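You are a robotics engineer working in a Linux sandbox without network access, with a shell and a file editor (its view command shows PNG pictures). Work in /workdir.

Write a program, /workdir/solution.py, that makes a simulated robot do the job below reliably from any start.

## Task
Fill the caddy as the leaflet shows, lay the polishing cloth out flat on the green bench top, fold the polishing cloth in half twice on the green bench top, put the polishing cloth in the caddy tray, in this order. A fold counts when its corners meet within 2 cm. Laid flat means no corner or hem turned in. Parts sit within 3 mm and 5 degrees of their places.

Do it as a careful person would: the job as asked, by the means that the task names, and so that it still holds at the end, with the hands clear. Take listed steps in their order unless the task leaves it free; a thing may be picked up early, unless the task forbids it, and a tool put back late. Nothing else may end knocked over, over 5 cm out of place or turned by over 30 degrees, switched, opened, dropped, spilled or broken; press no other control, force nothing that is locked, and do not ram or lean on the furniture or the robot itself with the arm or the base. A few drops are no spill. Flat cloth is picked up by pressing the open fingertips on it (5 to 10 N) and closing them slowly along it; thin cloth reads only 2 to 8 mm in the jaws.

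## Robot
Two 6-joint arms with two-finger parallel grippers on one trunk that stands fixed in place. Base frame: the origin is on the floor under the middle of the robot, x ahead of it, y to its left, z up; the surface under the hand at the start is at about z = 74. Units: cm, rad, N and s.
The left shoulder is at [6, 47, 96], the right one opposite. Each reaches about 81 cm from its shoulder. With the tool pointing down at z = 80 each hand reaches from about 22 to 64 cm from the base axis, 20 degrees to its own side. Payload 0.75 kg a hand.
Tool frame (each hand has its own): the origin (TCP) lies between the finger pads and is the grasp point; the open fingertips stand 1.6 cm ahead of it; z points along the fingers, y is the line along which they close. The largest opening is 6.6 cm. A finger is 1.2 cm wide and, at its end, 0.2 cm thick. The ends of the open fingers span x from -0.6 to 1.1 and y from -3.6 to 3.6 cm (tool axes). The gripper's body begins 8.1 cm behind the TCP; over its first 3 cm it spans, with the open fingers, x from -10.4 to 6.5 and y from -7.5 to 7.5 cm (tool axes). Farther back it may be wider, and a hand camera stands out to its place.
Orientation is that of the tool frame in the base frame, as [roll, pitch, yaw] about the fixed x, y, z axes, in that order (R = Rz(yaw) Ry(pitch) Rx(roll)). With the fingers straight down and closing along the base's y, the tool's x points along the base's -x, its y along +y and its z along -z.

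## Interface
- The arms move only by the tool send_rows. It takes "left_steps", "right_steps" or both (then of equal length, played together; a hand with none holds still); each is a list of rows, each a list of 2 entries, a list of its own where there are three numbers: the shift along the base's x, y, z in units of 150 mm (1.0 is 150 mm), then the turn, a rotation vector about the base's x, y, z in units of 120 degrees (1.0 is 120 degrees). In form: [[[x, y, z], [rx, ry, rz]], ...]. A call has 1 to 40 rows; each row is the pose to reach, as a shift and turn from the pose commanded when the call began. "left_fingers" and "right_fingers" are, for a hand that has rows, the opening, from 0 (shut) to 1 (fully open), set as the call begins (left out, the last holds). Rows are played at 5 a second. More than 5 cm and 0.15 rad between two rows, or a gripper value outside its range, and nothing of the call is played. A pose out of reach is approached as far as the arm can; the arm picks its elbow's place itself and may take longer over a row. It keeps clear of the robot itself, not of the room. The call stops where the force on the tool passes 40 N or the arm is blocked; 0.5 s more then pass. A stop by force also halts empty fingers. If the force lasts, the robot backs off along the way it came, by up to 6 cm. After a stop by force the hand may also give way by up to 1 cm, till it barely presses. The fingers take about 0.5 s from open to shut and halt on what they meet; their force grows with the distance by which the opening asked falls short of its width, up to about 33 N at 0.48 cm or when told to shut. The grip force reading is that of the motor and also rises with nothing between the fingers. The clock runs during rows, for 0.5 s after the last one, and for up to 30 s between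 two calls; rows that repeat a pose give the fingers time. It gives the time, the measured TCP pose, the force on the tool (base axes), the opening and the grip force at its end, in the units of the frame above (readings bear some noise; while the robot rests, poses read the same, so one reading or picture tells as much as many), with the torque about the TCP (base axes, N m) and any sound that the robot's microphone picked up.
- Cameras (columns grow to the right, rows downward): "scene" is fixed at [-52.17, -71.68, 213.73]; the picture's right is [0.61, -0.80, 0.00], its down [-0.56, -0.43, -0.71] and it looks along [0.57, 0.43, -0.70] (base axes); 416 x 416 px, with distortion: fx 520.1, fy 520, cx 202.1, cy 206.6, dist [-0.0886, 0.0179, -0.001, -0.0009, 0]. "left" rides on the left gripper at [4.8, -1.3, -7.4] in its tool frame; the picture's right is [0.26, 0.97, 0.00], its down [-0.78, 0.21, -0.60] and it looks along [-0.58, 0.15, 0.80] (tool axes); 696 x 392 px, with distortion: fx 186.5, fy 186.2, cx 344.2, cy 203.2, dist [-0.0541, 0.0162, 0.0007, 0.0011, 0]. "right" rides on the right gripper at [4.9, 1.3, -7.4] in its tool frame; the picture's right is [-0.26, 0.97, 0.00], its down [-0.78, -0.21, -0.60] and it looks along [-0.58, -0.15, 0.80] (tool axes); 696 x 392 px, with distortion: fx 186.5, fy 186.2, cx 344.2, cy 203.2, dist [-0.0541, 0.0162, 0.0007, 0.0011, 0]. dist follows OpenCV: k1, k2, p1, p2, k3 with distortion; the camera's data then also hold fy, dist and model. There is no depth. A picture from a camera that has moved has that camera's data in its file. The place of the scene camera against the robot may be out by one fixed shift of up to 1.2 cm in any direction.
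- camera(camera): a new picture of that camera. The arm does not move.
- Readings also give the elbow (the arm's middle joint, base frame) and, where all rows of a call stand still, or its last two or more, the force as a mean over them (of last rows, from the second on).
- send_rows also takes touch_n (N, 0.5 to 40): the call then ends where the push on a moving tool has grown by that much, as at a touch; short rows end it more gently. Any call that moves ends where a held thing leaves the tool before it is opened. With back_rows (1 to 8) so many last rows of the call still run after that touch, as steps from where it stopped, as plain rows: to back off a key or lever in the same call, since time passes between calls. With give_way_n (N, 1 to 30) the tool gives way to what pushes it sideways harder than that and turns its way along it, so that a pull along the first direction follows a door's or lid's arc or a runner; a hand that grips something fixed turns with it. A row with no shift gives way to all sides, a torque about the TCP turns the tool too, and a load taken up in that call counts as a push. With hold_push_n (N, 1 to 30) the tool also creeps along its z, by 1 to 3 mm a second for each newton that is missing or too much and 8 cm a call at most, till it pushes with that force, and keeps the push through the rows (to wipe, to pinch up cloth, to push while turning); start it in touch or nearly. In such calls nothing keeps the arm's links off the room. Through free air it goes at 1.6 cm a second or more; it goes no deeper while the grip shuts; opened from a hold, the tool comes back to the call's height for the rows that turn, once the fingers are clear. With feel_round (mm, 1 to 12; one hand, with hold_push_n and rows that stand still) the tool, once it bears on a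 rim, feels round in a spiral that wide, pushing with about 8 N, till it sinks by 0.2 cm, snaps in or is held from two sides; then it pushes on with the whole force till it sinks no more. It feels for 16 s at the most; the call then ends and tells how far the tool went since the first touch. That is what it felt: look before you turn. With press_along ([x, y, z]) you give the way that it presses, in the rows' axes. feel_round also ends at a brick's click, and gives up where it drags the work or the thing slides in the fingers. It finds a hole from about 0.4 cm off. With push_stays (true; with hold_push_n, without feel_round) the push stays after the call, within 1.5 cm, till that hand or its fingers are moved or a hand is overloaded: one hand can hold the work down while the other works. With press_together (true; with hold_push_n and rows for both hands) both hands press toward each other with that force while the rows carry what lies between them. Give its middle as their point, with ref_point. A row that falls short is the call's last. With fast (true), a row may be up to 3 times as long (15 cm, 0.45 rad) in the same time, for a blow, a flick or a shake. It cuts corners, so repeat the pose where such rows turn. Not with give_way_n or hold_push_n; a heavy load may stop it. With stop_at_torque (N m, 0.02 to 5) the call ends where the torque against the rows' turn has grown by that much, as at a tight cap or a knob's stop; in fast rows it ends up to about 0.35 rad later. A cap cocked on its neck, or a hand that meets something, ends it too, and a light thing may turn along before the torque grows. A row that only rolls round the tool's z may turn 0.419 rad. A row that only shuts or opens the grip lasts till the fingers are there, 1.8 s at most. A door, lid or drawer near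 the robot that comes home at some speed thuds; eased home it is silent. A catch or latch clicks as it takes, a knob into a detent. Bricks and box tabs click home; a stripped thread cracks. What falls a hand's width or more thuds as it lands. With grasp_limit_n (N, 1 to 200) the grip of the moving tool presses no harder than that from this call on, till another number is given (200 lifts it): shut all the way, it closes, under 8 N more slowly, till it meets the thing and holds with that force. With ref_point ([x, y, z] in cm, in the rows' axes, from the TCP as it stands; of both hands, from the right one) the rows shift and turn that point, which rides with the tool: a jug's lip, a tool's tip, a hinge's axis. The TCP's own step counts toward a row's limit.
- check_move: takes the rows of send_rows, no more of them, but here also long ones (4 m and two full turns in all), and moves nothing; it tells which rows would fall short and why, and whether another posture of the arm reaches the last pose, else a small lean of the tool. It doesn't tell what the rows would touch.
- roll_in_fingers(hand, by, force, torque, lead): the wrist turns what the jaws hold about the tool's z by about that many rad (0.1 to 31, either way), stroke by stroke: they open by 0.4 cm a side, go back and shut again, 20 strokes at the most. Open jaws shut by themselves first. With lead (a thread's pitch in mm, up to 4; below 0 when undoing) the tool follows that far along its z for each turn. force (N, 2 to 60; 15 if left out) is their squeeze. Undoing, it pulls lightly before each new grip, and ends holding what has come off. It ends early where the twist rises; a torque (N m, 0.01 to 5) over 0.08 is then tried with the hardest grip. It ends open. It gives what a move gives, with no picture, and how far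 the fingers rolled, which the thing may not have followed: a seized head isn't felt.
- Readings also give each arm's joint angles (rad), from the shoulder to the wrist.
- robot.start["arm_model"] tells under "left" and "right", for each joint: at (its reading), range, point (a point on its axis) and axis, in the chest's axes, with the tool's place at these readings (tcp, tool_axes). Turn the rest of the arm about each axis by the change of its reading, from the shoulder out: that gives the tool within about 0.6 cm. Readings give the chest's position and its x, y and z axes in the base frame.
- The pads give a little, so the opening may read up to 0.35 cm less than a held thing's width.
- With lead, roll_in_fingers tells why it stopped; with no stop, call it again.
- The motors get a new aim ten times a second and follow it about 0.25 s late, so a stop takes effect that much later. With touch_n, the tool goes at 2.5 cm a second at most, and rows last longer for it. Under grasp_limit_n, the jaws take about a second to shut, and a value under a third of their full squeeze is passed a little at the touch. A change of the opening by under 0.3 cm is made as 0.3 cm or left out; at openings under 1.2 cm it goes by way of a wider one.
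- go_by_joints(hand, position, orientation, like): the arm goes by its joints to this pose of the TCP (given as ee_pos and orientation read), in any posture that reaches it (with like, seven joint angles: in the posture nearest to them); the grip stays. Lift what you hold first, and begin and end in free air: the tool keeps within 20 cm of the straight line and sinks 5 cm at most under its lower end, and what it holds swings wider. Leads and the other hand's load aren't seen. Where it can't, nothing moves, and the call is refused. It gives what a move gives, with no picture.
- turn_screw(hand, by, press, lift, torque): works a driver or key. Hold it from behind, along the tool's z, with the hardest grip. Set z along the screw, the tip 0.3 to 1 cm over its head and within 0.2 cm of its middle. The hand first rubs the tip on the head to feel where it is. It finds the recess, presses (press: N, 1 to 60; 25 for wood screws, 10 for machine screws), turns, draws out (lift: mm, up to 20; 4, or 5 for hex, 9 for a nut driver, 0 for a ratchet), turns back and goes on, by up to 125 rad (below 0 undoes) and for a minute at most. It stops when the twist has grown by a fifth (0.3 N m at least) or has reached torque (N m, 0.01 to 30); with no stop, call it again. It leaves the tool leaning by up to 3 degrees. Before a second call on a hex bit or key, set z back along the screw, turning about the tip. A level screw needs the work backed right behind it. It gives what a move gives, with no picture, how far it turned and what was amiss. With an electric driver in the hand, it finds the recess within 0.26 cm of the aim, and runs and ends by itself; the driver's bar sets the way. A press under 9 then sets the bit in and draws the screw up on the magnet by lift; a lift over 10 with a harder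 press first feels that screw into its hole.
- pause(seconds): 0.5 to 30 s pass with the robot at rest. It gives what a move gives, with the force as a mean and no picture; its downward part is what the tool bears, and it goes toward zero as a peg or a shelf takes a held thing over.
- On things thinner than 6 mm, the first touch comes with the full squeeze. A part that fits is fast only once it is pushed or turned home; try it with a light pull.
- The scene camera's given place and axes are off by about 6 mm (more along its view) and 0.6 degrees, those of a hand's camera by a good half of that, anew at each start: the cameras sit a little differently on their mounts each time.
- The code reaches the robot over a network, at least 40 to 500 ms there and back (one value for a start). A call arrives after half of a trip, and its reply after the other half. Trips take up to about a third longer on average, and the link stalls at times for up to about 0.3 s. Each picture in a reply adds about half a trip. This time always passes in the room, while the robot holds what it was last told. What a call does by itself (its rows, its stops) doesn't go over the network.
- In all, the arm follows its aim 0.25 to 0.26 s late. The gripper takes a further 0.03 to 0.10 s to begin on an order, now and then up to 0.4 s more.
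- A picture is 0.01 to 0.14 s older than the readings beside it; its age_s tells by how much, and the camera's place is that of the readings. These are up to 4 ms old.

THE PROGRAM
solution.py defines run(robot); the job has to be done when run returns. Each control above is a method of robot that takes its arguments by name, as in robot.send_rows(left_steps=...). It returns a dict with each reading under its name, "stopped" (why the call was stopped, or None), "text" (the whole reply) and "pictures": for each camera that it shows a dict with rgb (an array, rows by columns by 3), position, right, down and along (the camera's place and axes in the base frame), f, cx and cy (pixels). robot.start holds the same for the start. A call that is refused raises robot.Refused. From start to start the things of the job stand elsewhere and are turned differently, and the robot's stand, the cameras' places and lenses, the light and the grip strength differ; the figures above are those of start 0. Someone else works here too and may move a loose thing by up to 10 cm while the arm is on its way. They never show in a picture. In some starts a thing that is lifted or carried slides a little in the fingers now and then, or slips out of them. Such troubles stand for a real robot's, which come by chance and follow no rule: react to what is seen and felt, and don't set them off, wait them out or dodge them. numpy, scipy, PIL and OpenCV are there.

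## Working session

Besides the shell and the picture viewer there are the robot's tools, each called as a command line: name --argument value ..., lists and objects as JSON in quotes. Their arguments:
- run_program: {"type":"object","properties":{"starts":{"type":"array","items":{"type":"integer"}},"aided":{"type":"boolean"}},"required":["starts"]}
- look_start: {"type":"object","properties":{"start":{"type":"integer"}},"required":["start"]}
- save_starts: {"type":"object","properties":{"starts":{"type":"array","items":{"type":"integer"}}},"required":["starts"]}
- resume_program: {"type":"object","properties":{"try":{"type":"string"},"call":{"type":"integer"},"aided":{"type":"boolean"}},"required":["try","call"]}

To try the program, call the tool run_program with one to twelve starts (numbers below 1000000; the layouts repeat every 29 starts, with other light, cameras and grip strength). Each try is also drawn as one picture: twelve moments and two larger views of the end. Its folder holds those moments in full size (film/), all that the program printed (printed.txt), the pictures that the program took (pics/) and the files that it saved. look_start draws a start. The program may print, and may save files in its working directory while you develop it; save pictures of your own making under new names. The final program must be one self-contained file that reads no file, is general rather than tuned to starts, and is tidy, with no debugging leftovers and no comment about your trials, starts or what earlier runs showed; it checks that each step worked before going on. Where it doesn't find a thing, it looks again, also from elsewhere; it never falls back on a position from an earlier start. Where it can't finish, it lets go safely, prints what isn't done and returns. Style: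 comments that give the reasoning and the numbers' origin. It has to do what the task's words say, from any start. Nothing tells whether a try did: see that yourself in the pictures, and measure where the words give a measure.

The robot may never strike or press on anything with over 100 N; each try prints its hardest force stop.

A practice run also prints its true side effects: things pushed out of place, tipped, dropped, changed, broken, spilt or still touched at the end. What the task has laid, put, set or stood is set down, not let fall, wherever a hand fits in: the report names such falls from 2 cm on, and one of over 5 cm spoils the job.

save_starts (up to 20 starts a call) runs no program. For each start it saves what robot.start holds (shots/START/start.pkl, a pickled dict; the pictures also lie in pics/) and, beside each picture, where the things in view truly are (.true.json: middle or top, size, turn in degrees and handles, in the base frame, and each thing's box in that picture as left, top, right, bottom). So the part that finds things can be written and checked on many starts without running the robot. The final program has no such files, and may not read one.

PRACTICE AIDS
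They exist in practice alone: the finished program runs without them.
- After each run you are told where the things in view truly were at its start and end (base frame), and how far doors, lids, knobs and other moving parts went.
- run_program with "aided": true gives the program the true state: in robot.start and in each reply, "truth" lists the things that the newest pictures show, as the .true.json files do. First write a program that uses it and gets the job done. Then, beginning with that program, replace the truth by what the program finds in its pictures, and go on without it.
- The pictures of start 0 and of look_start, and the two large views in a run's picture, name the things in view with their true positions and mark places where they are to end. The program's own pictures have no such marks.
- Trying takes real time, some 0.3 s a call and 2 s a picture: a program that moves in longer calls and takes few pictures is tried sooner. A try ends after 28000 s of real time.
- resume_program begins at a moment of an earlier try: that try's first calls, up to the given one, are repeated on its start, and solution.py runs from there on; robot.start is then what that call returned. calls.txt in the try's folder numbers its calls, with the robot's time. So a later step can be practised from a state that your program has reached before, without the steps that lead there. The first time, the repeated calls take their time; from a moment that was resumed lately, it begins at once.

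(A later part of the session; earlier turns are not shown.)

```bash
cd /workdir && cat src/l_fold.py src/i_cloth.py tmp/x.py tmp/e13.py
```

```text
# ---------------------------------------------------------------- folding the cloth

class Folding(Spreading):
    """Folds the spread cloth twice and lays it in the tray.

    A fold is made by pinching the cloth up along its middle: the halves then hang side by side
    and are drawn out on each other, and no corner is touched or creased.
    """

    def sighted(self, pinch, outline, ends):
        """The pinch, moved to where the hand's own camera shows its side of the cloth to be."""
        if not np.isfinite(self.rate(pinch)):
            raise Trouble(f"the {pinch.arm.name} hand can't reach the cloth's middle")
        view = self.hover(pinch, 8)
        shifts, fits = zip(*(outline.shift_in(view, end, 13.0) for end in ends))
        if min(fits) < 0.5:
            raise Trouble("the cloth is not where it was")
        line = unit(ends[1] - ends[0])
        aside = outline.shift_in(view, pinch.tip, 6.0)[0] @ pinch.inward
        say("  sighted", pinch.arm.name, self.rig.robot.n, shifts[0][:2], shifts[1][:2], aside, fits, pinch.spot, np.degrees(pinch.tilt))
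        return pinch.moved(pinch.tip + line * (np.mean(shifts, axis=0) @ line) + pinch.inward * aside)

    def pinch_middle(self, outline, corners, insets, opening, yaws, lean):
        """Both hands pinch the cloth's sides, half its length from the far corners."""
        length = norm(corners - np.roll(corners, 1, 0)).max()
        middles = [far + unit(near - far) * length / 2 for near, far in (corners[[0, 3]], corners[[1, 2]])]
        line, pinches = unit(middles[1] - middles[0]), []
        for i in (1, 0):
            inward = line * (1 - 2 * i)
            pinch = Pinch(self.rig.arms[i], middles[i], inward, middles[i] + inward * insets[i],
                          heading(line) + yaws[i], opening, lean)
            pinches.insert(0, self.sighted(pinch, outline, corners[[i, 3 - i]]))
            if i and lean:            # out of the way while the left hand comes
                self.rig.move(self.right, (self.right.goal[0] + line * 8, self.right.goal[1]))
        say("  before", true_cloth(self))
        if not self.pinch_up(*pinches):
            raise Trouble("the cloth's sides couldn't be pinched up")
        say("  after", true_cloth(self))
        return pinches

    def lay_halves(self, ends, yaws, way, length, lean=0.0):
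        """Draw the hanging halves out, trailing that way, till the fingertips are at the ends."""
        self.carry({arm: [(end + way * along + UP * height, yaw) for along, height in
                          ((length + 3, length - 0.5), (length - 3, length - 3), (3, 4), (0, 0.9))]
                    for arm, end, yaw in zip(self.rig.arms, ends, yaws)}, 8, lean=lean)
        say("  laid", true_cloth(self))
        self.release({arm: -way for arm in self.rig.arms})

    def fold_once(self, outline, corners, opening=4.5):
        """Lift the cloth by the middles of its side hems, and lay it down turned, as a strip along x."""
        pinches = self.pinch_middle(outline, corners, (1.4, 1.4), opening, (0, 0), 0.0)
        length, span, way = (SIDE - opening) / 2, norm(pinches[1].spot - pinches[0].spot), toward(90)
        ends = [self.spot(29 + along, length + 1.75, 0) for along in (0, span)]
        self.raise_both([end + way * (length + 3) + UP * (length + 4) for end in ends], (0, 0))
        self.lay_halves(ends, (0, 0), way, length)
        self.near = self.spot(43, 9.5, 0)

    def fold_again(self, outline, corners, opening):
        """The same across the strip; the hands lean apart and turn their short sides to each other."""
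        pinches = self.pinch_middle(outline, corners, (2.0, 1.4), opening, (np.pi, 0), 0.3)
        length, span = (SIDE - opening) / 2, norm(pinches[1].spot - pinches[0].spot)
        ends, yaws = [self.spot(34, 3.75 + across, 0) for across in (0, span)], (np.pi / 2, -np.pi / 2)
        self.carry({p.arm: [(p.spot + UP * 7, p.yaw), (end + AHEAD * (length + 1) + UP * (length + 3), yaw)]
                    for p, end, yaw in zip(pinches, ends, yaws)}, 8, hold=3, lean=0.5)
        say("  hang", true_cloth(self)); self.rig.look()  # say(
        self.lay_halves(ends, yaws, AHEAD, length, 0.5)
        self.near = self.spot(37, 9.5, 0)

    def put_in_tray(self, outline, corners, opening=5.0):
        """The left hand takes the folded cloth by its near edge and draws it out in the tray."""
        arm = self.left
        start = (corners[0] + corners[1]) / 2
        inward = unit((corners[2] + corners[3]) / 2 - start)
        pinch = self.best_of(arm, start, inward, [(start + inward * (opening / 2 + TRAY_IN), inward, 0)], opening)[1]
        if not pinch:
            raise Trouble("the left hand can't reach the folded cloth")
        self.work.park(self.right)
        pinch = self.take(pinch, outline, 10.0)
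        way = flat(self.scene.caddy[2])
        laid = pinch.moved(in_caddy(self.scene.caddy, (TRAY_X - SIDE / 4 - 0.5, 0, CADDY_FLOOR)), way)
        end = at_height(laid.fingers[0], BENCH_Z + CADDY_FLOOR)
        length = SIDE / 2 - opening - TRAY_IN
        high = UP * (length + CADDY_TOP + 4)
        self.carry({arm: [(pinch.spot + pinch.inward * 4 + high, pinch.yaw), (end + way * (length + 1) + high, laid.yaw)]}, 9, hold=4)
        say("  over tray", true_cloth(self)); self.rig.look()  # say(
        self.carry({arm: [(end + way * along + UP * height, laid.yaw) for along, height in
                          ((length + 1, length + 1), (length - 3, length - 2), (3, 4), (0, 1.2))]}, 7)
        say("  placed", true_cloth(self))  # say(
        self.rig.jaws(arm, 2.5)
        self.rig.move(arm, self.scene.raised(arm, arm.goal, 9), speed=8)
TRAY_IN = -0.4  # say(


# ---------------------------------------------------------------- seeing the cloth

SIDE = 31.5                           # of the square cloth, as measured in the pictures
CELL = 0.2                            # of the maps of the bench


def yellow(view):
    """How much each pixel looks like the cloth; overexposed, it is paler and greener."""
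    bright = ramp(view.val, 220, 250)
    return view.hue_near(45 + 4 * bright, 11 + 4 * bright) * ramp(view.sat + 0.15 * bright, 0.4, 0.6)


def crossing(a, u, b, v):
    """Where two level lines meet, each given as a point and a direction."""
    return a + u * np.cross(b - a, v)[2] / (np.cross(u, v)[2] + 1e-9)


class Outline:
    """The cloth's outline on the bench, from one or more views."""

    def __init__(self, views, scene, z=BENCH_Z + 0.1):
        xs, ys = np.arange(12, 90, CELL), scene.caddy[1] + np.arange(-90, 15, CELL)
        cells = grid(xs, ys, z)
        cloth, seen = np.ones(cells.shape[:2], np.float32), np.zeros(cells.shape[:2], bool)
        for view in views:
            colour, free = cv2.split(sample(np.dstack([yellow(view), view.free]).astype(np.float32),
                                            view.project(cells, spread=3.0)))
            # What stands up from the bench hides some of it, but never the same part in all views.
            cloth = np.where(free > 0.99, np.minimum(cloth, colour), cloth)
            seen |= free > 0.99
        seen &= scene.caddy_distance(cells) > 0.3
        mask = cv2.morphologyEx(((cloth > 0.5) & seen).astype(np.uint8), cv2.MORPH_CLOSE, np.ones((3, 3)))
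        contours = cv2.findContours(mask, cv2.RETR_EXTERNAL, cv2.CHAIN_APPROX_NONE)[0]
        contour = max(contours, key=cv2.contourArea, default=np.zeros((1, 1, 2), np.int32))
        mask = cv2.drawContours(0 * mask, [contour], 0, 1, -1)
        self.area, self.middle, self.origin = mask.sum() * CELL ** 2, cells[mask > 0].mean(0), cells[0, 0]
        inside, outside = (cv2.distanceTransform(m, cv2.DIST_L2, cv2.DIST_MASK_PRECISE) for m in (mask, 1 - mask))
        self.depths = (inside - outside + 0.5 - mask) * CELL
        rows, columns = contour[:, 0, 1], contour[:, 0, 0]
        hidden = cv2.dilate((~seen).astype(np.uint8), np.ones((5, 5)))[rows, columns]
        # Points 0.25 cm apart, counterclockwise as seen from above.
        points = gaussian_filter1d(cells[rows, columns], 1.0, axis=0, mode="wrap")
        way = np.r_[0, np.cumsum(norm(np.diff(points, axis=0)))]
        steps = np.arange(0, way[-1] + 0.01, 0.25)
        self.points = np.array([np.interp(steps, way, column) for column in points.T]).T
        self.hidden = np.interp(steps, way, hidden) > 0

    def depth(self, points):
        """How far the points lie inside the outline; negative outside."""
        return sample(self.depths + 50, (points - self.origin)[..., 1::-1] / CELL) - 50

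    def inward(self, i):
        return np.cross(UP, self.line(i - 8, i + 9)[1])

    def line(self, first, last):
        """A point and the direction of the line through a run of the outline, and its crookedness."""
        run = np.take(self.points, np.arange(first, last), axis=0, mode="wrap")
        _, spread, axes = np.linalg.svd(run - run.mean(0), full_matrices=False)
        return run.mean(0), axes[0] * np.sign(axes[0] @ (run[-1] - run[0])), spread[1] / np.sqrt(len(run))

    def corners(self):
        """The outline's tips as (doubt, tip, inward direction, index), the likest to a corner first."""
        before, after = (unit(np.roll(self.points, k, 0) - self.points) for k in (10, -10))
        sharp = (before * after).sum(1) - 2 * (np.cross(after, before)[:, 2] < 0)
        found = []
        while sharp.max() > -0.7:
            i = sharp.argmax()
            sharp[np.arange(i - 10, i + 11) % len(sharp)] = -2
            if np.take(self.hidden, np.arange(i - 6, i + 7), mode="wrap").any():
                continue
            doubt = 0
            for length in (24, 12):   # a true corner has straight edges at a right angle
                (a, u, bend_a), (b, v, bend_b) = self.line(i - length, i - 1), self.line(i + 2, i + length + 1)
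                doubt += abs(np.arcsin(np.clip(u @ v, -1, 1))) + 3 * (bend_a + bend_b)
            tip = crossing(a, u, b, v)
            found.append((doubt, tip if norm(tip - self.points[i]) < 1 else self.points[i], unit(v - u), i))
        return sorted(found, key=lambda corner: corner[0])

    def quadrangle(self):
        """Near left, near right, far right and far left corner, and the outline's worst gap to them."""
        box = cv2.boxPoints(cv2.minAreaRect(self.points[:, :2].astype(np.float32)))
        box = np.c_[box, self.points[:4, 2]]
        box = box[np.argsort([wrap(heading(p - box.mean(0)) - np.radians(270)) for p in box])]
        lines = []
        for a, b in zip(box, np.roll(box, -1, 0)):
            first, last = (norm(self.points - (a + (b - a) * share)).argmin() for share in (0.12, 0.88))
            lines.append(self.line(first, first + max((last - first) % len(self.points), 3))[:2])
        corners = np.array([crossing(*lines[i - 1], *lines[i]) for i in range(4)])
        return corners, np.abs(self.depth(np.linspace(corners, np.roll(corners, -1, 0), 40))).max()

    def shift_in(self, view, near, radius, guess=np.zeros(3)):
        """How far a new view shows the outline round a point to have shifted, and how well it fits.

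        Shifts within 4 cm of the guess are tried. The fit is 1 if all that is seen agrees.
        """
        steps = CELL * np.arange(-20 - int(radius / CELL), 21 + int(radius / CELL))
        cells = grid(near[0] + steps, near[1] + steps, self.origin[2])
        colour, free = cv2.split(sample(np.dstack([yellow(view), view.free]).astype(np.float32),
                                        view.project(cells + guess, spread=3.0)))
        depth, seen = self.depth(cells[20:-20, 20:-20]), np.float32(free > 0.99)
        pattern = np.float32(np.sign(depth) * (np.abs(depth) < 1.5) * (norm(cells[20:-20, 20:-20] - near) < radius))
        agree = cv2.matchTemplate((2 * colour - 1) * seen, pattern, cv2.TM_CCORR)
        fit = agree / np.maximum(cv2.matchTemplate(seen, np.abs(pattern), cv2.TM_CCORR), 0.4 * np.abs(pattern).sum() + 1)
        shifts = grid(CELL * np.arange(-20, 21), CELL * np.arange(-20, 21), 0.0)
        best = np.unravel_index((fit - 0.01 * norm(shifts)).argmax(), fit.shape)
        return guess + shifts[best], fit[best]


class Hanging:
    """The cloth hanging from a point, as views from several sides show it."""

    def __init__(self, views, top):
        steps = np.arange(-14, 14.1, 0.4)
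        self.heights = np.arange(BENCH_Z + 6, top[2] - 8, 0.4)
        self.cells = np.stack(np.meshgrid(top[0] + steps, top[1] + steps, self.heights, indexing="ij"), -1)
        self.gaps = 0                 # how far each cell lies outside the views' outlines, in sum
        for view in views:
            pixels = view.project(self.cells)
            labels = cv2.connectedComponents(np.uint8(yellow(view) * view.free > 0.5))[1]
            plumb = sample(np.float32(labels), pixels[25:46:2, 25:46:2].round())
            counts = np.bincount(plumb.astype(int).ravel(), minlength=2)[1:]
            if counts.max() < 200:
                raise Trouble("the hanging cloth was not seen")
            outside = ~np.isin(labels, 1 + np.flatnonzero(counts > 0.2 * counts.max()))
            distance = sample(cv2.distanceTransform(np.uint8(outside), cv2.DIST_L2, 5) - 500, pixels) + 500
            self.gaps = self.gaps + distance * norm((top - view.pose[0])[:2]) / view.focal[0]
        # The cloth sways between the views, so a cell need not lie inside all outlines.
        self.tip = self.cells.reshape(-1, 3)[(self.cells[..., 2] + 0.8 * self.gaps).argmin()]
        self.length = top[2] - self.tip[2]

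    def section(self, height, radius=np.inf):
        """The cells that the cloth may fill at this height over its tip, within a radius of it."""
        level = np.abs(self.heights - self.tip[2] - height).argmin()
        cells = self.cells[:, :, level]
        gaps = np.where(norm((cells - self.tip)[..., :2]) < radius, self.gaps[:, :, level], np.inf)
        return cells[gaps < gaps.min() + 0.2]
import os
START=int(os.getcwd().split('start')[-1].split('_')[0]) if 'start' in os.getcwd() else 0
D=np.radians
def quick(robot):
    """calibration only"""
    w=Workplace(robot); pictures=robot.start['pictures']
    views=[View(pictures['scene'])]+[View(pictures[a.name],a) for a in w.rig.arms]; w.park(w.right)
    place,score=match_caddy(views); w.scene=Scene(w.rig.arms,place); c=Calibration(w.rig.arms,place)
    w.calibrate(w.left,c); w.park(w.left); w.calibrate(w.right,c); w.scene.front=24.8
    pickle.dump(([(a.offsets,a.mount) for a in w.rig.arms],w.scene.caddy,None,None,24.8),open('cal.pkl','wb'))
    return w
def corners(w,tag=''):
    r=w.rig.robot; t=r.truth('polishing'); c=r.truth('care caddy')['centre']
    C=in_caddy(w.scene.caddy,np.array(t['own_corners'])-[c[0],c[1],74]); say('  T',tag,r.n,round(r.t),C.round(1).tolist(),t['lies_open'],t['top_z']); return C,t
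Z=[[[0,0,0],[0,0,0]]]
def layers(robot):
    global PRESS,TRAY_IN
    robot.start['pictures']={c:robot.camera(camera=c)['pictures'][c] for c in('left','right')}
    w=Workplace(robot); cal=pickle.load(open('/workdir/runs/016_start431/cal.pkl','rb')) if os.path.exists('/workdir/runs/016_start431/cal.pkl') else CAL
    for a,(o,m) in zip(w.rig.arms,cal[0]): a.offsets,a.mount=np.array(o),np.array(m); a.goal=a.pose
    w.scene=Scene(w.rig.arms,np.array(cal[1])); w.scene.front=24.8; F=Folding(w); R=F.right
    robot.frame=(w.scene.caddy.copy(),np.array([44.3,19,74]),np.eye(3))
    def trial(tag,spot,yaw,opening,force,dip=0):
        PRESS['hold_push_n']=force; inward=flat(yaw+np.pi/2); p=Pinch(R,spot,inward,spot,yaw,opening)
        p.pose=on_tips(p.spot,rot_of(np.cross(p.across,UP)*dip)@p.pose[1])
        say('TRIAL',tag,opening,force,dip,true_cloth(F)); F.hover(p,4); F.pinch_up(p); say('   ',true_cloth(F)); F.rig.look(R)
        F.lines({R:[lifted(p.pose,.4)]},5,hold=1); F.bear_down([p],0); F.press([p],1.1,5); F.lines({R:[lifted(p.pose,5)]},10); PRESS['hold_push_n']=6
    for opening,force in((4.5,6),(6.0,6),(4.5,10),(4.5,2.5)): trial('open edge',np.array([42,-14.,74.1]),0,opening,force)
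    O=F.look('strip'); C=O.quadrangle()[0]
    ends=[(C[0]+C[3])/2,(C[1]+C[2])/2]; m=(ends[0]+ends[1])/2; p=Pinch(R,m,AHEAD,m,0.0,6.0); F.hover(p); F.pinch_up(p); L=(SIDE-6)/2; end=F.spot(32,10,0); yaw=np.pi/2
    F.carry({R:[(p.spot+UP*(L+3),0)]},8,hold=2); say('hang',true_cloth(F)); F.rig.look()
    F.carry({R:[(end+AHEAD*(L+5)+UP*(L+3),yaw)]},8,hold=4); say('hang',true_cloth(F))
    F.carry({R:[(end+AHEAD*a+UP*h,yaw) for a,h in((L+4,L-.5),(L-3,L-3),(3,4),(0,.9))]},8); F.release({R:-AHEAD})
    O=F.look('fold2'); C=O.quadrangle()[0]; s=(C[0]+C[1])/2
    trial('spine top',s+AHEAD*3.5,-np.pi/2,5.5,6); trial('spine wall',s+AHEAD*2.1,-np.pi/2,5.0,6,.07)
    O=F.look('again'); F.put_in_tray(O,O.quadrangle()[0]); F.view_of(F.left,[40,w.scene.caddy[1],74],26); say('END',robot.n,robot.t,true_cloth(F))
def main(robot):
    global ROLL,LEFT_YAW,TRAY_IN
    if START==431: return layers(robot)
    w=quick(robot); F=Folding(w); k=START%12
    ROLL=[0,np.pi/2,-np.pi/2][k%3]; LEFT_YAW=D([-45,-85][k//3%2])
    O=F.look('heap')
    try: F.open_out(O)
    except Trouble as t: say('TROUBLE',t); F.let_go()
    O=F.look('spread'); C,gap=O.quadrangle()
    if O.area<.9*SIDE**2 or gap>3 or robot.t>330: return
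    F.fold_once(O,C); O=F.look('fold1'); F.fold_again(O,O.quadrangle()[0],[4.5,6.0][k//6])
    O=F.look('fold2'); F.put_in_tray(O,O.quadrangle()[0])
    F.view_of(F.left,[40,w.scene.caddy[1],74],26); say('END',robot.n,robot.t,true_cloth(F))
CAL=([([0.0028666875812279396, -0.0015133882953497436, 0.0067047842128433385, -0.047070124272722835, 0.049620680521147154, -0.0033491865941309893], [0.10154057249271319, -0.10255658557989594, -0.11895962988491131, -0.003048196283411564, 0.004923608798131021, 0.00014645411951233394]), ([0.03615815915530313, 0.003019249549106009, -0.00855188056929264, -0.06348579751494364, 0.01194890920782117, -0.06062626526371408], [-0.4261444710365116, -0.43954095781772895, 0.2469858915257797, -0.0030895846884900417, -0.0032736140775515817, -0.0003296327270704478])], [43.534747607099064, 19.588340952902534, 0.009976525909229442])
```

run_program --starts '[432,433,434,435,436,437,438,439,440,441,442,443]' --aided true

```text
start 432: the program ran to its end; ended at 370 s after 151 calls; force stops 0; side effects: none; picture: runs/017_start432/film.png
truly, at the start (base frame, cm): lemon oil bottle middle [46.6, 39.3, 79.9], turned -177.0 degrees; paste wax jar middle [32.0, 42.2, 78.2], turned -111.0 degrees; nut lubricant stick middle [66.6, 39.2, 75.0], turned -90.0 degrees; lacquer gloss bottle middle [57.1, 40.5, 80.7], turned -137.0 degrees; string cleaner bottle middle [46.3, 48.9, 75.2], turned 3.0 degrees; polishing cloth middle [43.9, -33.3, 76.2], its own corners [[40.2, -27.3, 74.1], [33.9, -33.5, 75.1], [51.1, -36.0, 74.1], [48.3, -25.1, 74.1]], 21% lying open; green bench top top [64.8, -1.5, 74.0], turned 90.0 degrees; caddy tray top [40.3, 19.0, 74.6], turned -90.0 degrees; care caddy middle [44.3, 19.0, 75.6], turned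 -90.0 degrees; brown work board middle [45.3, 38.5, 74.6], turned -90.0 degrees
truly, at the end (base frame, cm): lemon oil bottle middle [46.6, 39.3, 79.9], turned -177.0 degrees; paste wax jar middle [32.0, 42.2, 78.2], turned -111.0 degrees; nut lubricant stick middle [66.6, 39.2, 75.0], turned -90.0 degrees; lacquer gloss bottle middle [57.1, 40.5, 80.7], turned -137.0 degrees; string cleaner bottle middle [46.3, 48.9, 75.2], turned 3.0 degrees; polishing cloth middle [36.4, -13.0, 76.3], its own corners [[35.6, -4.7, 74.4], [36.1, -16.9, 74.1], [28.7, -10.5, 74.1], [34.7, -6.8, 74.6]], 17% lying open; green bench top top [64.8, -1.5, 74.0], turned 90.0 degrees; caddy tray top [40.3, 19.0, 74.6], turned -90.0 degrees; brown work board middle [45.3, 38.5, 74.6], turned -90.0 degrees; care caddy middle [44.3, 19.0, 75.6], turned -90.0 degrees

start 433: the program ran to its end; ended at 316 s after 134 calls; force stops 0; side effects: polishing cloth is still touched; picture: runs/017_start433/film.png
truly, at the start (base frame, cm): lemon oil bottle middle [55.1, 36.2, 79.9], turned -86.0 degrees; paste wax jar middle [45.2, 44.5, 75.9], turned -2.0 degrees; nut lubricant stick middle [64.9, 32.3, 77.4], turned 40.0 degrees; lacquer gloss bottle middle [38.5, 46.2, 75.6], turned 179.0 degrees; string cleaner bottle middle [55.4, 28.7, 79.7], turned 165.0 degrees; polishing cloth middle [52.5, -41.5, 76.0], its own corners [[45.1, -36.5, 74.8], [42.2, -43.5, 75.4], [62.9, -42.0, 74.1], [56.6, -30.9, 74.1]], 23% lying open; green bench top top [64.8, -6.5, 74.0], turned 90.0 degrees; caddy tray top [40.3, 14.0, 74.6], turned -90.0 degrees; care caddy middle [44.3, 14.0, 75.6], turned -90.0 degrees; brown work board middle [45.3, 33.5, 74.6], turned -90.0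 degrees; caddy leaflet middle [77.4, 18.7, 87.3], turned -81.0 degrees
truly, at the end (base frame, cm): lemon oil bottle middle [55.1, 36.2, 79.9], turned -86.0 degrees; paste wax jar middle [45.2, 44.5, 75.9], turned -2.0 degrees; nut lubricant stick middle [64.9, 32.3, 77.4], turned 40.0 degrees; lacquer gloss bottle middle [38.5, 46.2, 75.6], turned 179.0 degrees; string cleaner bottle middle [55.4, 28.7, 79.7], turned 165.0 degrees; polishing cloth middle [41.2, -10.0, 74.4], its own corners [[25.4, -4.4, 74.1], [26.5, -2.3, 74.1], [57.2, -4.4, 75.3], [56.4, -4.0, 74.1]], 47% lying open; green bench top top [64.8, -6.5, 74.0], turned 90.0 degrees; caddy tray top [40.3, 14.0, 74.6], turned -90.0 degrees; care caddy middle [44.3, 14.0, 75.6], turned -90.0 degrees; brown work board middle [45.3, 33.5, 74.6], turned -90.0 degrees; caddy leaflet middle [77.4, 18.7, 87.3], turned -81.0 degrees
EXC , opening, (np.pi, 0), 0.3)
  File "solution.py", line 2373, in pinch_middle
    raise Trouble("the cloth's sides couldn't be pinched up")
<run_path>.Trouble: the cloth's sides couldn't be pinched up

start 434: the program ran to its end; ended at 349 s after 148 calls; force stops 0; side effects: none; picture: runs/017_start434/film.png
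truly, at the start (base frame, cm): lemon oil bottle middle [61.1, 41.0, 79.9], turned -24.0 degrees; paste wax jar middle [31.7, 40.9, 78.2], turned 73.0 degrees; nut lubricant stick middle [56.0, 34.0, 79.2], turned 22.0 degrees; lacquer gloss bottle middle [39.4, 41.4, 80.7], turned 76.0 degrees; string cleaner bottle middle [48.0, 48.4, 75.2], turned -179.0 degrees; polishing cloth middle [53.0, -34.0, 75.7], its own corners [[45.8, -31.4, 74.1], [44.7, -39.9, 74.6], [62.9, -34.3, 74.1], [53.3, -21.1, 74.1]], 28% lying open; green bench top top [64.8, -1.5, 74.0], turned 90.0 degrees; caddy tray top [40.3, 19.0, 74.6], turned -90.0 degrees; brown work board middle [45.2, 38.3, 74.6], turned -91.0 degrees; care caddy middle [44.3, 19.0, 75.6], turned -90.0 degrees; caddy leaflet middle [77.1, 6.3, 87.3], turned -101.0 degrees
truly, at the end (base frame, cm): lemon oil bottle middle [61.1, 41.0, 79.9], turned -24.0 degrees; paste wax jar middle [31.7, 40.9, 78.2], turned 73.0 degrees; nut lubricant stick middle [56.0, 34.0, 79.2], turned 22.0 degrees; lacquer gloss bottle middle [39.4, 41.4, 80.7], turned 76.0 degrees; string cleaner bottle middle [48.0, 48.4, 75.2], turned -179.0 degrees; polishing cloth middle [38.1, -17.8, 74.4], its own corners [[28.2, 3.3, 74.3], [29.3, -25.2, 74.4], [58.2, -29.9, 74.1], [26.9, -28.3, 74.1]], 55% lying open; green bench top top [64.8, -1.5, 74.0], turned 90.0 degrees; caddy tray top [40.3, 19.0, 74.6], turned -90.0 degrees; brown work board middle [45.2, 38.3, 74.6], turned -91.0 degrees; care caddy middle [44.3, 19.0, 75.6], turned -90.0 degrees

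start 435: the program ran to its end; ended at 388 s after 150 calls; force stops 0; side effects: none; picture: runs/017_start435/film.png
truly, at the start (base frame, cm): lemon oil bottle middle [49.4, 45.1, 78.7], turned -179.0 degrees; paste wax jar middle [52.0, 36.8, 78.2], turned -92.0 degrees; nut lubricant stick middle [57.6, 35.3, 79.2], turned -158.0 degrees; lacquer gloss bottle middle [59.7, 42.1, 80.7], turned -89.0 degrees; string cleaner bottle middle [32.9, 48.2, 75.2], turned 2.0 degrees; polishing cloth middle [46.2, -36.1, 75.9], its own corners [[39.7, -31.5, 74.1], [37.3, -40.2, 75.9], [53.5, -36.1, 74.1], [47.8, -24.8, 74.1]], 24% lying open; green bench top top [64.8, -1.5, 74.0], turned 90.0 degrees; caddy tray top [40.3, 19.0, 74.6], turned -90.0 degrees; care caddy middle [44.3, 19.0, 75.6], turned -90.0 degrees
truly, at the end (base frame, cm): lemon oil bottle middle [49.4, 45.1, 78.7], turned -179.0 degrees; paste wax jar middle [52.0, 36.8, 78.2], turned -92.0 degrees; nut lubricant stick middle [57.6, 35.3, 79.2], turned -158.0 degrees; lacquer gloss bottle middle [59.7, 42.1, 80.7], turned -89.0 degrees; string cleaner bottle middle [32.9, 48.2, 75.2], turned 2.0 degrees; polishing cloth middle [39.0, -10.1, 75.7], its own corners [[36.0, -17.9, 77.4], [44.0, -5.6, 74.1], [36.9, -8.0, 74.1], [45.7, -13.2, 74.1]], 21% lying open; green bench top top [64.8, -1.5, 74.0], turned 90.0 degrees; caddy tray top [40.3, 19.0, 74.6], turned -90.0 degrees; brown work board middle [45.3, 38.5, 74.6], turned -90.0 degrees

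start 436: the program ran to its end; ended at 240 s after 87 calls; force stops 0; side effects: none; picture: runs/017_start436/film.png
truly, at the start (base frame, cm): lemon oil bottle middle [51.5, 51.6, 79.9], turned 171.0 degrees; paste wax jar middle [28.1, 44.5, 78.2], turned -110.0 degrees; nut lubricant stick middle [45.3, 51.8, 79.2], turned 58.0 degrees; lacquer gloss bottle middle [35.6, 45.7, 80.7], turned -36.0 degrees; string cleaner bottle middle [61.0, 50.3, 78.5], turned 148.0 degrees; polishing cloth middle [52.0, -25.7, 76.0], its own corners [[46.1, -22.5, 74.1], [44.2, -31.6, 74.6], [60.4, -23.8, 74.1], [50.5, -14.5, 74.4]], 24% lying open; green bench top top [64.8, 8.5, 74.0], turned 90.0 degrees; caddy tray top [40.3, 29.0, 74.6], turned -90.0 degrees; care caddy middle [44.3, 29.0, 75.6], turned -90.0 degrees; brown work board middle [43.7, 47.4, 74.6], turned -88.0 degrees
truly, at the end (base frame, cm): lemon oil bottle middle [51.5, 51.6, 79.9], turned 171.0 degrees; paste wax jar middle [28.1, 44.5, 78.2], turned -110.0 degrees; nut lubricant stick middle [45.3, 51.8, 79.2], turned 58.0 degrees; lacquer gloss bottle middle [35.6, 45.7, 80.7], turned -36.0 degrees; string cleaner bottle middle [61.0, 50.3, 78.5], turned 148.0 degrees; polishing cloth middle [36.4, -13.7, 75.0], its own corners [[28.2, 5.7, 75.1], [45.6, -18.7, 76.0], [33.0, -25.2, 74.1], [44.5, -17.2, 74.5]], 33% lying open; green bench top top [64.8, 8.5, 74.0], turned 90.0 degrees; caddy tray top [40.3, 29.0, 74.6], turned -90.0 degrees; brown work board middle [43.7, 47.4, 74.6], turned -88.0 degrees; care caddy middle [44.3, 29.0, 75.6], turned -90.0 degrees

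start 437: the program ran to its end; ended at 405 s after 172 calls; force stops 0; side effects: none; picture: runs/017_start437/film.png
truly, at the start (base frame, cm): lemon oil bottle middle [52.3, 42.8, 79.9], turned -121.0 degrees; paste wax jar middle [31.7, 42.3, 78.2], turned -119.0 degrees; nut lubricant stick middle [61.7, 42.2, 78.0], turned 82.0 degrees; lacquer gloss bottle middle [56.8, 35.3, 80.7], turned -30.0 degrees; string cleaner bottle middle [46.1, 39.6, 79.7], turned 16.0 degrees; polishing cloth middle [46.0, -33.5, 76.1], its own corners [[41.6, -28.0, 74.1], [36.8, -35.5, 75.7], [53.8, -36.6, 74.1], [52.8, -22.1, 74.1]], 23% lying open; green bench top top [64.8, -1.5, 74.0], turned 90.0 degrees; caddy tray top [40.3, 19.0, 74.6], turned -90.0 degrees; care caddy middle [44.3, 19.0, 75.6], turned -90.0 degrees
truly, at the end (base frame, cm): lemon oil bottle middle [52.3, 42.8, 79.9], turned -121.0 degrees; paste wax jar middle [31.7, 42.3, 78.2], turned -119.0 degrees; nut lubricant stick middle [61.7, 42.2, 78.0], turned 82.0 degrees; lacquer gloss bottle middle [56.8, 35.3, 80.7], turned -30.0 degrees; string cleaner bottle middle [46.1, 39.6, 79.7], turned 16.0 degrees; polishing cloth middle [42.4, 17.2, 76.1], its own corners [[44.3, 20.7, 74.7], [39.8, 5.2, 78.3], [49.4, 5.7, 74.1], [42.4, 28.0, 74.7]], 28% lying open; green bench top top [64.8, -1.5, 74.0], turned 90.0 degrees; caddy tray top [40.3, 19.0, 74.6], turned -90.0 degrees; folded red t-shirt middle [46.2, -64.4, 76.9], turned -89.0 degrees; care caddy middle [44.3, 19.0, 75.6], turned -90.0 degrees; folded red t-shirt middle [47.9, -63.9, 74.9], turned -91.0 degrees; brown work board middle [44.1, 38.5, 74.6], turned -90.0 degrees

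start 438: the program ran to its end; ended at 341 s after 155 calls; force stops 0; side effects: none; picture: runs/017_start438/film.png
truly, at the start (base frame, cm): lemon oil bottle middle [52.8, 34.0, 79.9], turned 15.0 degrees; paste wax jar middle [27.8, 47.7, 75.9], turned 2.0 degrees; nut lubricant stick middle [45.4, 44.1, 78.0], turned 90.0 degrees; lacquer gloss bottle middle [38.8, 42.2, 80.7], turned 62.0 degrees; string cleaner bottle middle [61.7, 28.7, 75.2], turned 2.0 degrees; polishing cloth middle [50.5, -34.6, 75.9], its own corners [[43.2, -30.9, 74.1], [43.2, -40.6, 74.8], [60.1, -34.5, 74.1], [49.8, -22.3, 74.1]], 25% lying open; green bench top top [64.8, -1.5, 74.0], turned 90.0 degrees; caddy tray top [40.3, 19.0, 74.6], turned -90.0 degrees; care caddy middle [44.3, 19.0, 75.6], turned -90.0 degrees; brown work board middle [46.9, 38.0, 74.6], turned -89.0 degrees
truly, at the end (base frame, cm): lemon oil bottle middle [52.8, 34.0, 79.9], turned 15.0 degrees; paste wax jar middle [27.8, 47.7, 75.9], turned 2.0 degrees; nut lubricant stick middle [45.4, 44.1, 78.0], turned 90.0 degrees; lacquer gloss bottle middle [38.8, 42.2, 80.7], turned 62.0 degrees; string cleaner bottle middle [61.7, 28.7, 75.2], turned 2.0 degrees; polishing cloth middle [37.9, -12.1, 75.8], its own corners [[37.7, -7.0, 76.2], [36.9, -16.2, 74.1], [35.9, -7.8, 74.1], [35.7, -7.5, 75.0]], 23% lying open; green bench top top [64.8, -1.5, 74.0], turned 90.0 degrees; caddy tray top [40.3, 19.0, 74.6], turned -90.0 degrees; brown work board middle [46.9, 38.0, 74.6], turned -89.0 degrees

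start 439: the program ran to its end; ended at 349 s after 131 calls; force stops 1, the hardest at 40 N; side effects: none; picture: runs/017_start439/film.png
truly, at the start (base frame, cm): lemon oil bottle middle [41.9, 48.0, 79.9], turned 49.0 degrees; paste wax jar middle [29.7, 43.8, 78.2], turned -108.0 degrees; nut lubricant stick middle [31.9, 38.3, 77.2], turned 3.0 degrees; lacquer gloss bottle middle [52.8, 46.1, 80.7], turned 122.0 degrees; string cleaner bottle middle [55.8, 39.7, 79.7], turned 176.0 degrees; polishing cloth middle [42.6, -28.1, 75.9], its own corners [[35.7, -21.2, 74.1], [33.5, -29.8, 75.4], [43.4, -25.6, 79.2], [47.2, -18.1, 74.1]], 21% lying open; green bench top top [64.8, 3.5, 74.0], turned 90.0 degrees; caddy tray top [40.3, 24.0, 74.6], turned -90.0 degrees; care caddy middle [44.3, 24.0, 75.6], turned -90.0 degrees; brown work board middle [45.2, 43.5, 74.6], turned -89.0 degrees; caddy leaflet middle [79.2, 17.1, 87.3], turned -107.0 degrees
truly, at the end (base frame, cm): lemon oil bottle middle [41.9, 48.0, 79.9], turned 49.0 degrees; paste wax jar middle [29.7, 43.8, 78.2], turned -108.0 degrees; nut lubricant stick middle [31.9, 38.3, 77.2], turned 3.0 degrees; lacquer gloss bottle middle [52.8, 46.1, 80.7], turned 122.0 degrees; string cleaner bottle middle [55.8, 39.7, 79.7], turned 176.0 degrees; polishing cloth middle [36.4, -6.8, 75.4], its own corners [[38.4, -13.2, 74.1], [35.8, -9.7, 76.3], [35.6, -17.3, 75.3], [34.5, -1.6, 74.1]], 27% lying open; green bench top top [64.8, 3.5, 74.0], turned 90.0 degrees; caddy tray top [40.3, 24.0, 74.6], turned -90.0 degrees; brown work board middle [45.2, 43.5, 74.6], turned -89.0 degrees; care caddy middle [44.3, 24.0, 75.6], turned -90.0 degrees

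start 440: the program ran to its end; ended at 361 s after 147 calls; force stops 1, the hardest at 40 N; side effects: none; picture: runs/017_start440/film.png
truly, at the start (base frame, cm): lemon oil bottle middle [52.3, 43.2, 79.9], turned -158.0 degrees; paste wax jar middle [46.1, 48.8, 75.9], turned 0.0 degrees; nut lubricant stick middle [58.7, 35.5, 79.2], turned 179.0 degrees; lacquer gloss bottle middle [37.2, 33.8, 80.7], turned -166.0 degrees; string cleaner bottle middle [28.1, 36.2, 78.5], turned 79.0 degrees; polishing cloth middle [45.0, -30.5, 75.9], its own corners [[38.5, -26.4, 74.1], [36.2, -35.4, 75.9], [53.7, -29.9, 74.1], [45.9, -20.5, 74.3]], 23% lying open; green bench top top [64.8, -1.5, 74.0], turned 90.0 degrees; caddy tray top [40.3, 19.0, 74.6], turned -90.0 degrees; care caddy middle [44.3, 19.0, 75.6], turned -90.0 degrees; brown work board middle [45.3, 38.5, 74.6], turned -90.0 degrees; caddy leaflet middle [78.6, 17.6, 87.3], turned -98.0 degrees
truly, at the end (base frame, cm): lemon oil bottle middle [52.3, 43.2, 79.9], turned -158.0 degrees; paste wax jar middle [46.1, 48.8, 75.9], turned 0.0 degrees; nut lubricant stick middle [58.7, 35.5, 79.2], turned 179.0 degrees; lacquer gloss bottle middle [37.2, 33.8, 80.7], turned -166.0 degrees; string cleaner bottle middle [28.1, 36.2, 78.5], turned 79.0 degrees; polishing cloth middle [33.4, -12.6, 75.3], its own corners [[37.3, -8.0, 75.6], [43.0, -18.3, 75.1], [29.1, -8.4, 74.1], [39.8, -11.1, 74.1]], 19% lying open; green bench top top [64.8, -1.5, 74.0], turned 90.0 degrees; caddy tray top [40.3, 19.0, 74.6], turned -90.0 degrees; brown work board middle [45.3, 38.5, 74.6], turned -90.0 degrees

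start 441: the program ran to its end; ended at 344 s after 150 calls; force stops 0; side effects: none; picture: runs/017_start441/film.png
truly, at the start (base frame, cm): lemon oil bottle middle [37.5, 34.1, 79.9], turned 27.0 degrees; paste wax jar middle [53.5, 33.6, 78.2], turned 101.0 degrees; nut lubricant stick middle [62.3, 32.7, 78.0], turned -40.0 degrees; lacquer gloss bottle middle [58.7, 39.6, 80.7], turned -139.0 degrees; string cleaner bottle middle [40.9, 41.7, 79.7], turned 80.0 degrees; polishing cloth middle [45.3, -33.8, 76.0], its own corners [[38.0, -29.2, 74.1], [38.0, -39.3, 74.3], [54.6, -35.7, 74.1], [45.6, -21.9, 74.5]], 23% lying open; green bench top top [64.8, -1.5, 74.0], turned 90.0 degrees; caddy tray top [40.3, 19.0, 74.6], turned -90.0 degrees; care caddy middle [44.3, 19.0, 75.6], turned -90.0 degrees; brown work board middle [45.3, 38.5, 74.6], turned -90.0 degrees
truly, at the end (base frame, cm): lemon oil bottle middle [37.5, 34.1, 79.9], turned 27.0 degrees; paste wax jar middle [53.5, 33.6, 78.2], turned 101.0 degrees; nut lubricant stick middle [62.3, 32.7, 78.0], turned -40.0 degrees; lacquer gloss bottle middle [58.7, 39.6, 80.7], turned -139.0 degrees; string cleaner bottle middle [40.9, 41.7, 79.7], turned 80.0 degrees; polishing cloth middle [37.4, -11.9, 76.1], its own corners [[33.9, -4.4, 74.1], [37.1, -17.3, 74.4], [34.2, -5.7, 74.1], [36.0, -7.1, 76.6]], 18% lying open; green bench top top [64.8, -1.5, 74.0], turned 90.0 degrees; caddy tray top [40.3, 19.0, 74.6], turned -90.0 degrees; brown work board middle [45.3, 38.5, 74.6], turned -90.0 degrees

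start 442: the program ran to its end; ended at 210 s after 90 calls; force stops 0; side effects: none; picture: runs/017_start442/film.png
truly, at the start (base frame, cm): lemon oil bottle middle [59.8, 38.3, 79.9], turned 170.0 degrees; paste wax jar middle [30.1, 39.0, 78.2], turned -13.0 degrees; nut lubricant stick middle [55.7, 48.2, 75.0], turned 0.0 degrees; lacquer gloss bottle middle [30.6, 51.7, 75.6], turned 180.0 degrees; string cleaner bottle middle [49.4, 39.2, 79.7], turned 95.0 degrees; polishing cloth middle [46.0, -29.5, 75.8], its own corners [[37.4, -26.7, 74.1], [37.5, -36.6, 75.2], [54.8, -28.5, 74.1], [43.8, -21.0, 74.1]], 26% lying open; green bench top top [64.8, -1.5, 74.0], turned 90.0 degrees; caddy tray top [40.3, 19.0, 74.6], turned -90.0 degrees; brown work board middle [45.3, 38.5, 74.6], turned -90.0 degrees; care caddy middle [44.3, 19.0, 75.6], turned -90.0 degrees; caddy leaflet middle [76.7, 25.7, 87.3], turned -85.0 degrees
truly, at the end (base frame, cm): lemon oil bottle middle [59.8, 38.3, 79.9], turned 170.0 degrees; paste wax jar middle [30.1, 39.0, 78.2], turned -13.0 degrees; nut lubricant stick middle [55.7, 48.2, 75.0], turned 0.0 degrees; lacquer gloss bottle middle [30.6, 51.7, 75.6], turned 180.0 degrees; string cleaner bottle middle [49.4, 39.2, 79.7], turned 95.0 degrees; polishing cloth middle [43.0, -12.6, 74.4], its own corners [[27.9, 3.6, 74.1], [51.8, 1.6, 74.1], [60.0, -27.4, 74.1], [28.5, -27.5, 74.1]], 85% lying open; green bench top top [64.8, -1.5, 74.0], turned 90.0 degrees; caddy tray top [40.3, 19.0, 74.6], turned -90.0 degrees; brown work board middle [45.3, 38.5, 74.6], turned -90.0 degrees

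start 443: the program ran to its end; ended at 215 s after 91 calls; force stops 0; side effects: none; picture: runs/017_start443/film.png
truly, at the start (base frame, cm): lemon oil bottle middle [37.1, 48.7, 75.4], turned -179.0 degrees; paste wax jar middle [31.6, 40.5, 78.2], turned 97.0 degrees; nut lubricant stick middle [42.5, 39.6, 79.2], turned -93.0 degrees; lacquer gloss bottle middle [37.7, 36.8, 80.7], turned -176.0 degrees; string cleaner bottle middle [54.6, 33.7, 77.2], turned 5.0 degrees; polishing cloth middle [52.8, -35.8, 76.0], its own corners [[47.1, -30.6, 74.1], [43.2, -37.1, 75.1], [61.6, -38.5, 74.1], [53.5, -26.1, 74.1]], 22% lying open; green bench top top [64.8, -1.5, 74.0], turned 90.0 degrees; caddy tray top [40.3, 19.0, 74.6], turned -90.0 degrees; care caddy middle [44.3, 19.0, 75.6], turned -90.0 degrees; brown work board middle [45.5, 38.4, 74.6], turned -90.0 degrees
truly, at the end (base frame, cm): lemon oil bottle middle [37.1, 48.7, 75.4], turned -179.0 degrees; paste wax jar middle [31.6, 40.5, 78.2], turned 97.0 degrees; nut lubricant stick middle [42.5, 39.6, 79.2], turned -93.0 degrees; lacquer gloss bottle middle [37.7, 36.8, 80.7], turned -176.0 degrees; string cleaner bottle middle [54.6, 33.7, 77.2], turned 5.0 degrees; polishing cloth middle [37.5, -18.1, 74.3], its own corners [[27.5, 2.5, 75.3], [29.2, -26.3, 74.3], [57.0, -30.8, 74.1], [27.5, -27.6, 74.1]], 52% lying open; green bench top top [64.8, -1.5, 74.0], turned 90.0 degrees; caddy tray top [40.3, 19.0, 74.6], turned -90.0 degrees; brown work board middle [45.5, 38.4, 74.6], turned -90.0 degrees; care caddy middle [44.3, 19.0, 75.6], turned -90.0 degrees
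```

resume_program --try "016_start431" --call 129 --aided true

```text
start 431: the program ran to its end; ended at 535 s after 147 calls; force stops 0; side effects: none; picture: runs/018_start431/film.png
truly, at the start (base frame, cm): lemon oil bottle middle [29.9, 42.6, 79.9], turned -148.0 degrees; paste wax jar middle [52.3, 31.9, 77.7], turned 103.0 degrees; nut lubricant stick middle [58.5, 47.8, 75.0], turned 0.0 degrees; lacquer gloss bottle middle [37.6, 51.6, 75.6], turned 179.0 degrees; string cleaner bottle middle [37.1, 34.7, 79.7], turned -45.0 degrees; polishing cloth middle [47.3, -30.8, 76.1], its own corners [[41.6, -25.3, 74.1], [38.5, -34.7, 75.1], [55.1, -31.9, 74.1], [51.9, -19.8, 74.1]], 23% lying open; green bench top top [64.8, -1.5, 74.0], turned 90.0 degrees; caddy tray top [40.3, 19.0, 74.6], turned -90.0 degrees; care caddy middle [44.3, 19.0, 75.6], turned -90.0 degrees; brown work board middle [45.3, 38.5, 74.6], turned -90.0 degrees
truly, at the end (base frame, cm): lemon oil bottle middle [29.9, 42.6, 79.9], turned -148.0 degrees; paste wax jar middle [52.3, 31.9, 77.7], turned 103.0 degrees; nut lubricant stick middle [58.5, 47.8, 75.0], turned 0.0 degrees; lacquer gloss bottle middle [37.6, 51.6, 75.6], turned 179.0 degrees; string cleaner bottle middle [37.1, 34.7, 79.7], turned -45.0 degrees; polishing cloth middle [42.0, 20.7, 75.9], its own corners [[48.2, 25.8, 74.7], [49.3, 22.5, 74.7], [45.4, 23.7, 74.7], [48.3, 26.4, 76.3]], 23% lying open; green bench top top [64.8, -1.5, 74.0], turned 90.0 degrees; caddy tray top [40.3, 19.0, 74.6], turned -90.0 degrees; care caddy middle [44.3, 19.0, 75.6], turned -90.0 degrees; folded red t-shirt middle [46.2, -64.4, 76.9], turned -89.0 degrees; folded red t-shirt middle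 [47.9, -63.9, 74.9], turned -91.0 degrees; brown work board middle [45.3, 38.5, 74.6], turned -90.0 degrees; caddy leaflet middle [79.2, 20.1, 87.3], turned -84.0 degrees
```

```bash
cd /workdir; cat runs/018_start431/printed.txt | cut -c1-260
```

```text
(no output)
```

```bash
cd /workdir && for s in 432 433 435 437; do echo "== $s"; grep -E "HANG|grip|TROUBLE|LOOK|folds|APEX|stopped" runs/017_start$s/printed.txt | cut -c1-230; done
```

```text
== 432
== 433
== 435
== 437
```

```bash
cd /workdir && ls runs/018_start431 runs/017_start432 | head -60; cat src/dbg.py
```

```text
runs/017_start432:
cal.pkl
calls.txt
film
film.png
log.pkl
log.txt
pics
printed.txt
solution.py
top_0021.png
top_0151.png

runs/018_start431:
calls.txt
film
film.png
log.pkl
log.txt
pics
printed.txt
solution.py
top_0073.png
top_0095.png
top_0125.png
import pickle, time
RANGE=[[-3.05433,3.05433],[-1.81514,1.22173],[0,0],[0.03491,3.10669],[-3.05433,3.05433],[-1.8326,2.19911],[-3.05433,3.05433]]
MODEL={'left':{'point':[0,[6,47,0]],'range':RANGE},'right':{'point':[0,[6,-47,0]],'range':RANGE}}
class Spy:
    """development only: logs every call"""
    def __init__(s,robot): s._r=robot; s.start=dict(robot.start); s.start.setdefault('arm_model',MODEL); s.start.setdefault('chest position',[0,0,96]); s.Refused=robot.Refused; s.log=[]; s.last=robot.start; s.t=0; s.n=0
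    def __getattr__(s,name):
        f=getattr(s._r,name)
        def call(**k):
            r=f(**k); s.last=r; s.t=r.get('time_s',s.t)
            d={a:b for a,b in r.items() if a!='pictures'}; d.update(call=name,args=k,n=len(s.log)+1)
            if name=='camera': d['pic']={a:b for a,b in r['pictures'][k['camera']].items() if a!='rgb'}
            s.log.append(d); s.n=len(s.log); return r
        return call
    def truth(s,name):
        for d in s.log[::-1]+[s.start]:
            for t in d.get('truth') or []:
                if name in t['name']: return t
    def save(s): pickle.dump(s.log,open('log.pkl','wb'))
LOG=open('log.txt','w')
def _f(x): return np.round(x,2).tolist() if isinstance(x,(np.ndarray,float,np.floating)) else [_f(y) for y in x] if isinstance(x,(list,tuple)) else x
def say(*a):
    print(*[_f(x) for x in a],file=LOG,flush=True)
def run(robot):
    spy=Spy(robot)
    try: main(spy)
    except Exception:
        import traceback; say(traceback.format_exc()); print('EXC',traceback.format_exc()[-200:])
    finally: spy.save()
KEY=dict(oil='oil',wax='wax',lube='lubricant',gloss='gloss',string='cleaner')
def true_of(f,b):
    """estimated middle less the true one, both in the caddy's frame"""
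    r=f.rig.robot; t=r.truth(KEY[b.name]); c=r.truth('care caddy')
    if not t or not c: return ''
    o,R=caddy_pose(f.scene.caddy); true=(np.array(t['centre'])-[*c['centre'][:2],74])@rot_z(np.radians(c['yaw']+90))
    return f"err {np.round((b.at(b.height/2)-o)@R-true,2).tolist()} tilt {t['tilt']}/{np.degrees(np.arccos(b.axis[2])):.1f}"

class Abort(Exception): pass
NTROUBLE=[0,3]
def abort_check():
    NTROUBLE[0]+=1
    if NTROUBLE[0]>=NTROUBLE[1]: raise Abort('too many troubles')
def true_corners(f):
    r=f.rig.robot; t=r.truth('polishing'); c=r.truth('care caddy')
    if not t or not c: return None,None
    if 'frame' not in r.__dict__: r.frame=(f.scene.caddy.copy(),np.array([*c['centre'][:2],74]),rot_z(np.radians(c['yaw']+90)))
    return in_caddy(r.frame[0],(np.array(t['own_corners'])-r.frame[1])@r.frame[2]),t
def true_cloth(f):
    C,t=true_corners(f)
    return '' if C is None else f"T{(C-[0,0,74]).round(1).tolist()} open {t['lies_open']} top {t['top_z']}".replace(', ',',')
def true_tip(f,p):
    C,t=true_corners(f)
    if C is None: return ''
    i=norm((C-p)[:,:2]).argmin(); return f"c{i} {(p-C[i])[:2].round(1).tolist()}"
def dump(f,O,tag):
    """top view of a survey"""
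    half,sc=25,6; m=np.array([45,f.edge-17]); n=2*half*sc; a=half-np.arange(n)/sc
    cells=grid(m[0]+a,m[1]+a,74.1); im=np.zeros((n,n,3),np.float32)
    for v in O.views[::-1]:
        u=v.project(cells); k=sample(v.free,u)>.99; im[k]=sample(v.rgb,u)[k]
    px=lambda p:(int((m[1]+half-p[1])*sc),int((m[0]+half-p[0])*sc))
    for p,h in zip(O.points[::3],O.hidden[::3]): cv2.circle(im,px(p),0,(255,0,0) if h else (0,0,255))
    for d,t,i,_ in O.corners()[:5]: cv2.putText(im,f'{d:.1f}',px(t-1.5*i),0,.4,(0,0,0))
    C=true_corners(f)[0]
    for k,c in enumerate([] if C is None else C): cv2.circle(im,px(c),3+k,(255,0,255) if c[2]<74.4 else (255,255,255))
    cv2.putText(im,f'{START} {f.rig.robot.n} {tag}',(2,12),0,.45,(255,255,255))
    cv2.imwrite(f'top_{f.rig.robot.n:04d}.png',np.clip(im,0,255).astype(np.uint8)[...,::-1])
import os
START=int(os.getcwd().split('start')[-1].split('_')[0]) if 'start' in os.getcwd() else 0
def true_near(f,arm):
    C,t=true_corners(f)
    if C is None: return ''
    p,R=arm.pose; i=norm(C-p).argmin(); return f"c{i} in tool {((C[i]-p)@R).round(1).tolist()}"
```

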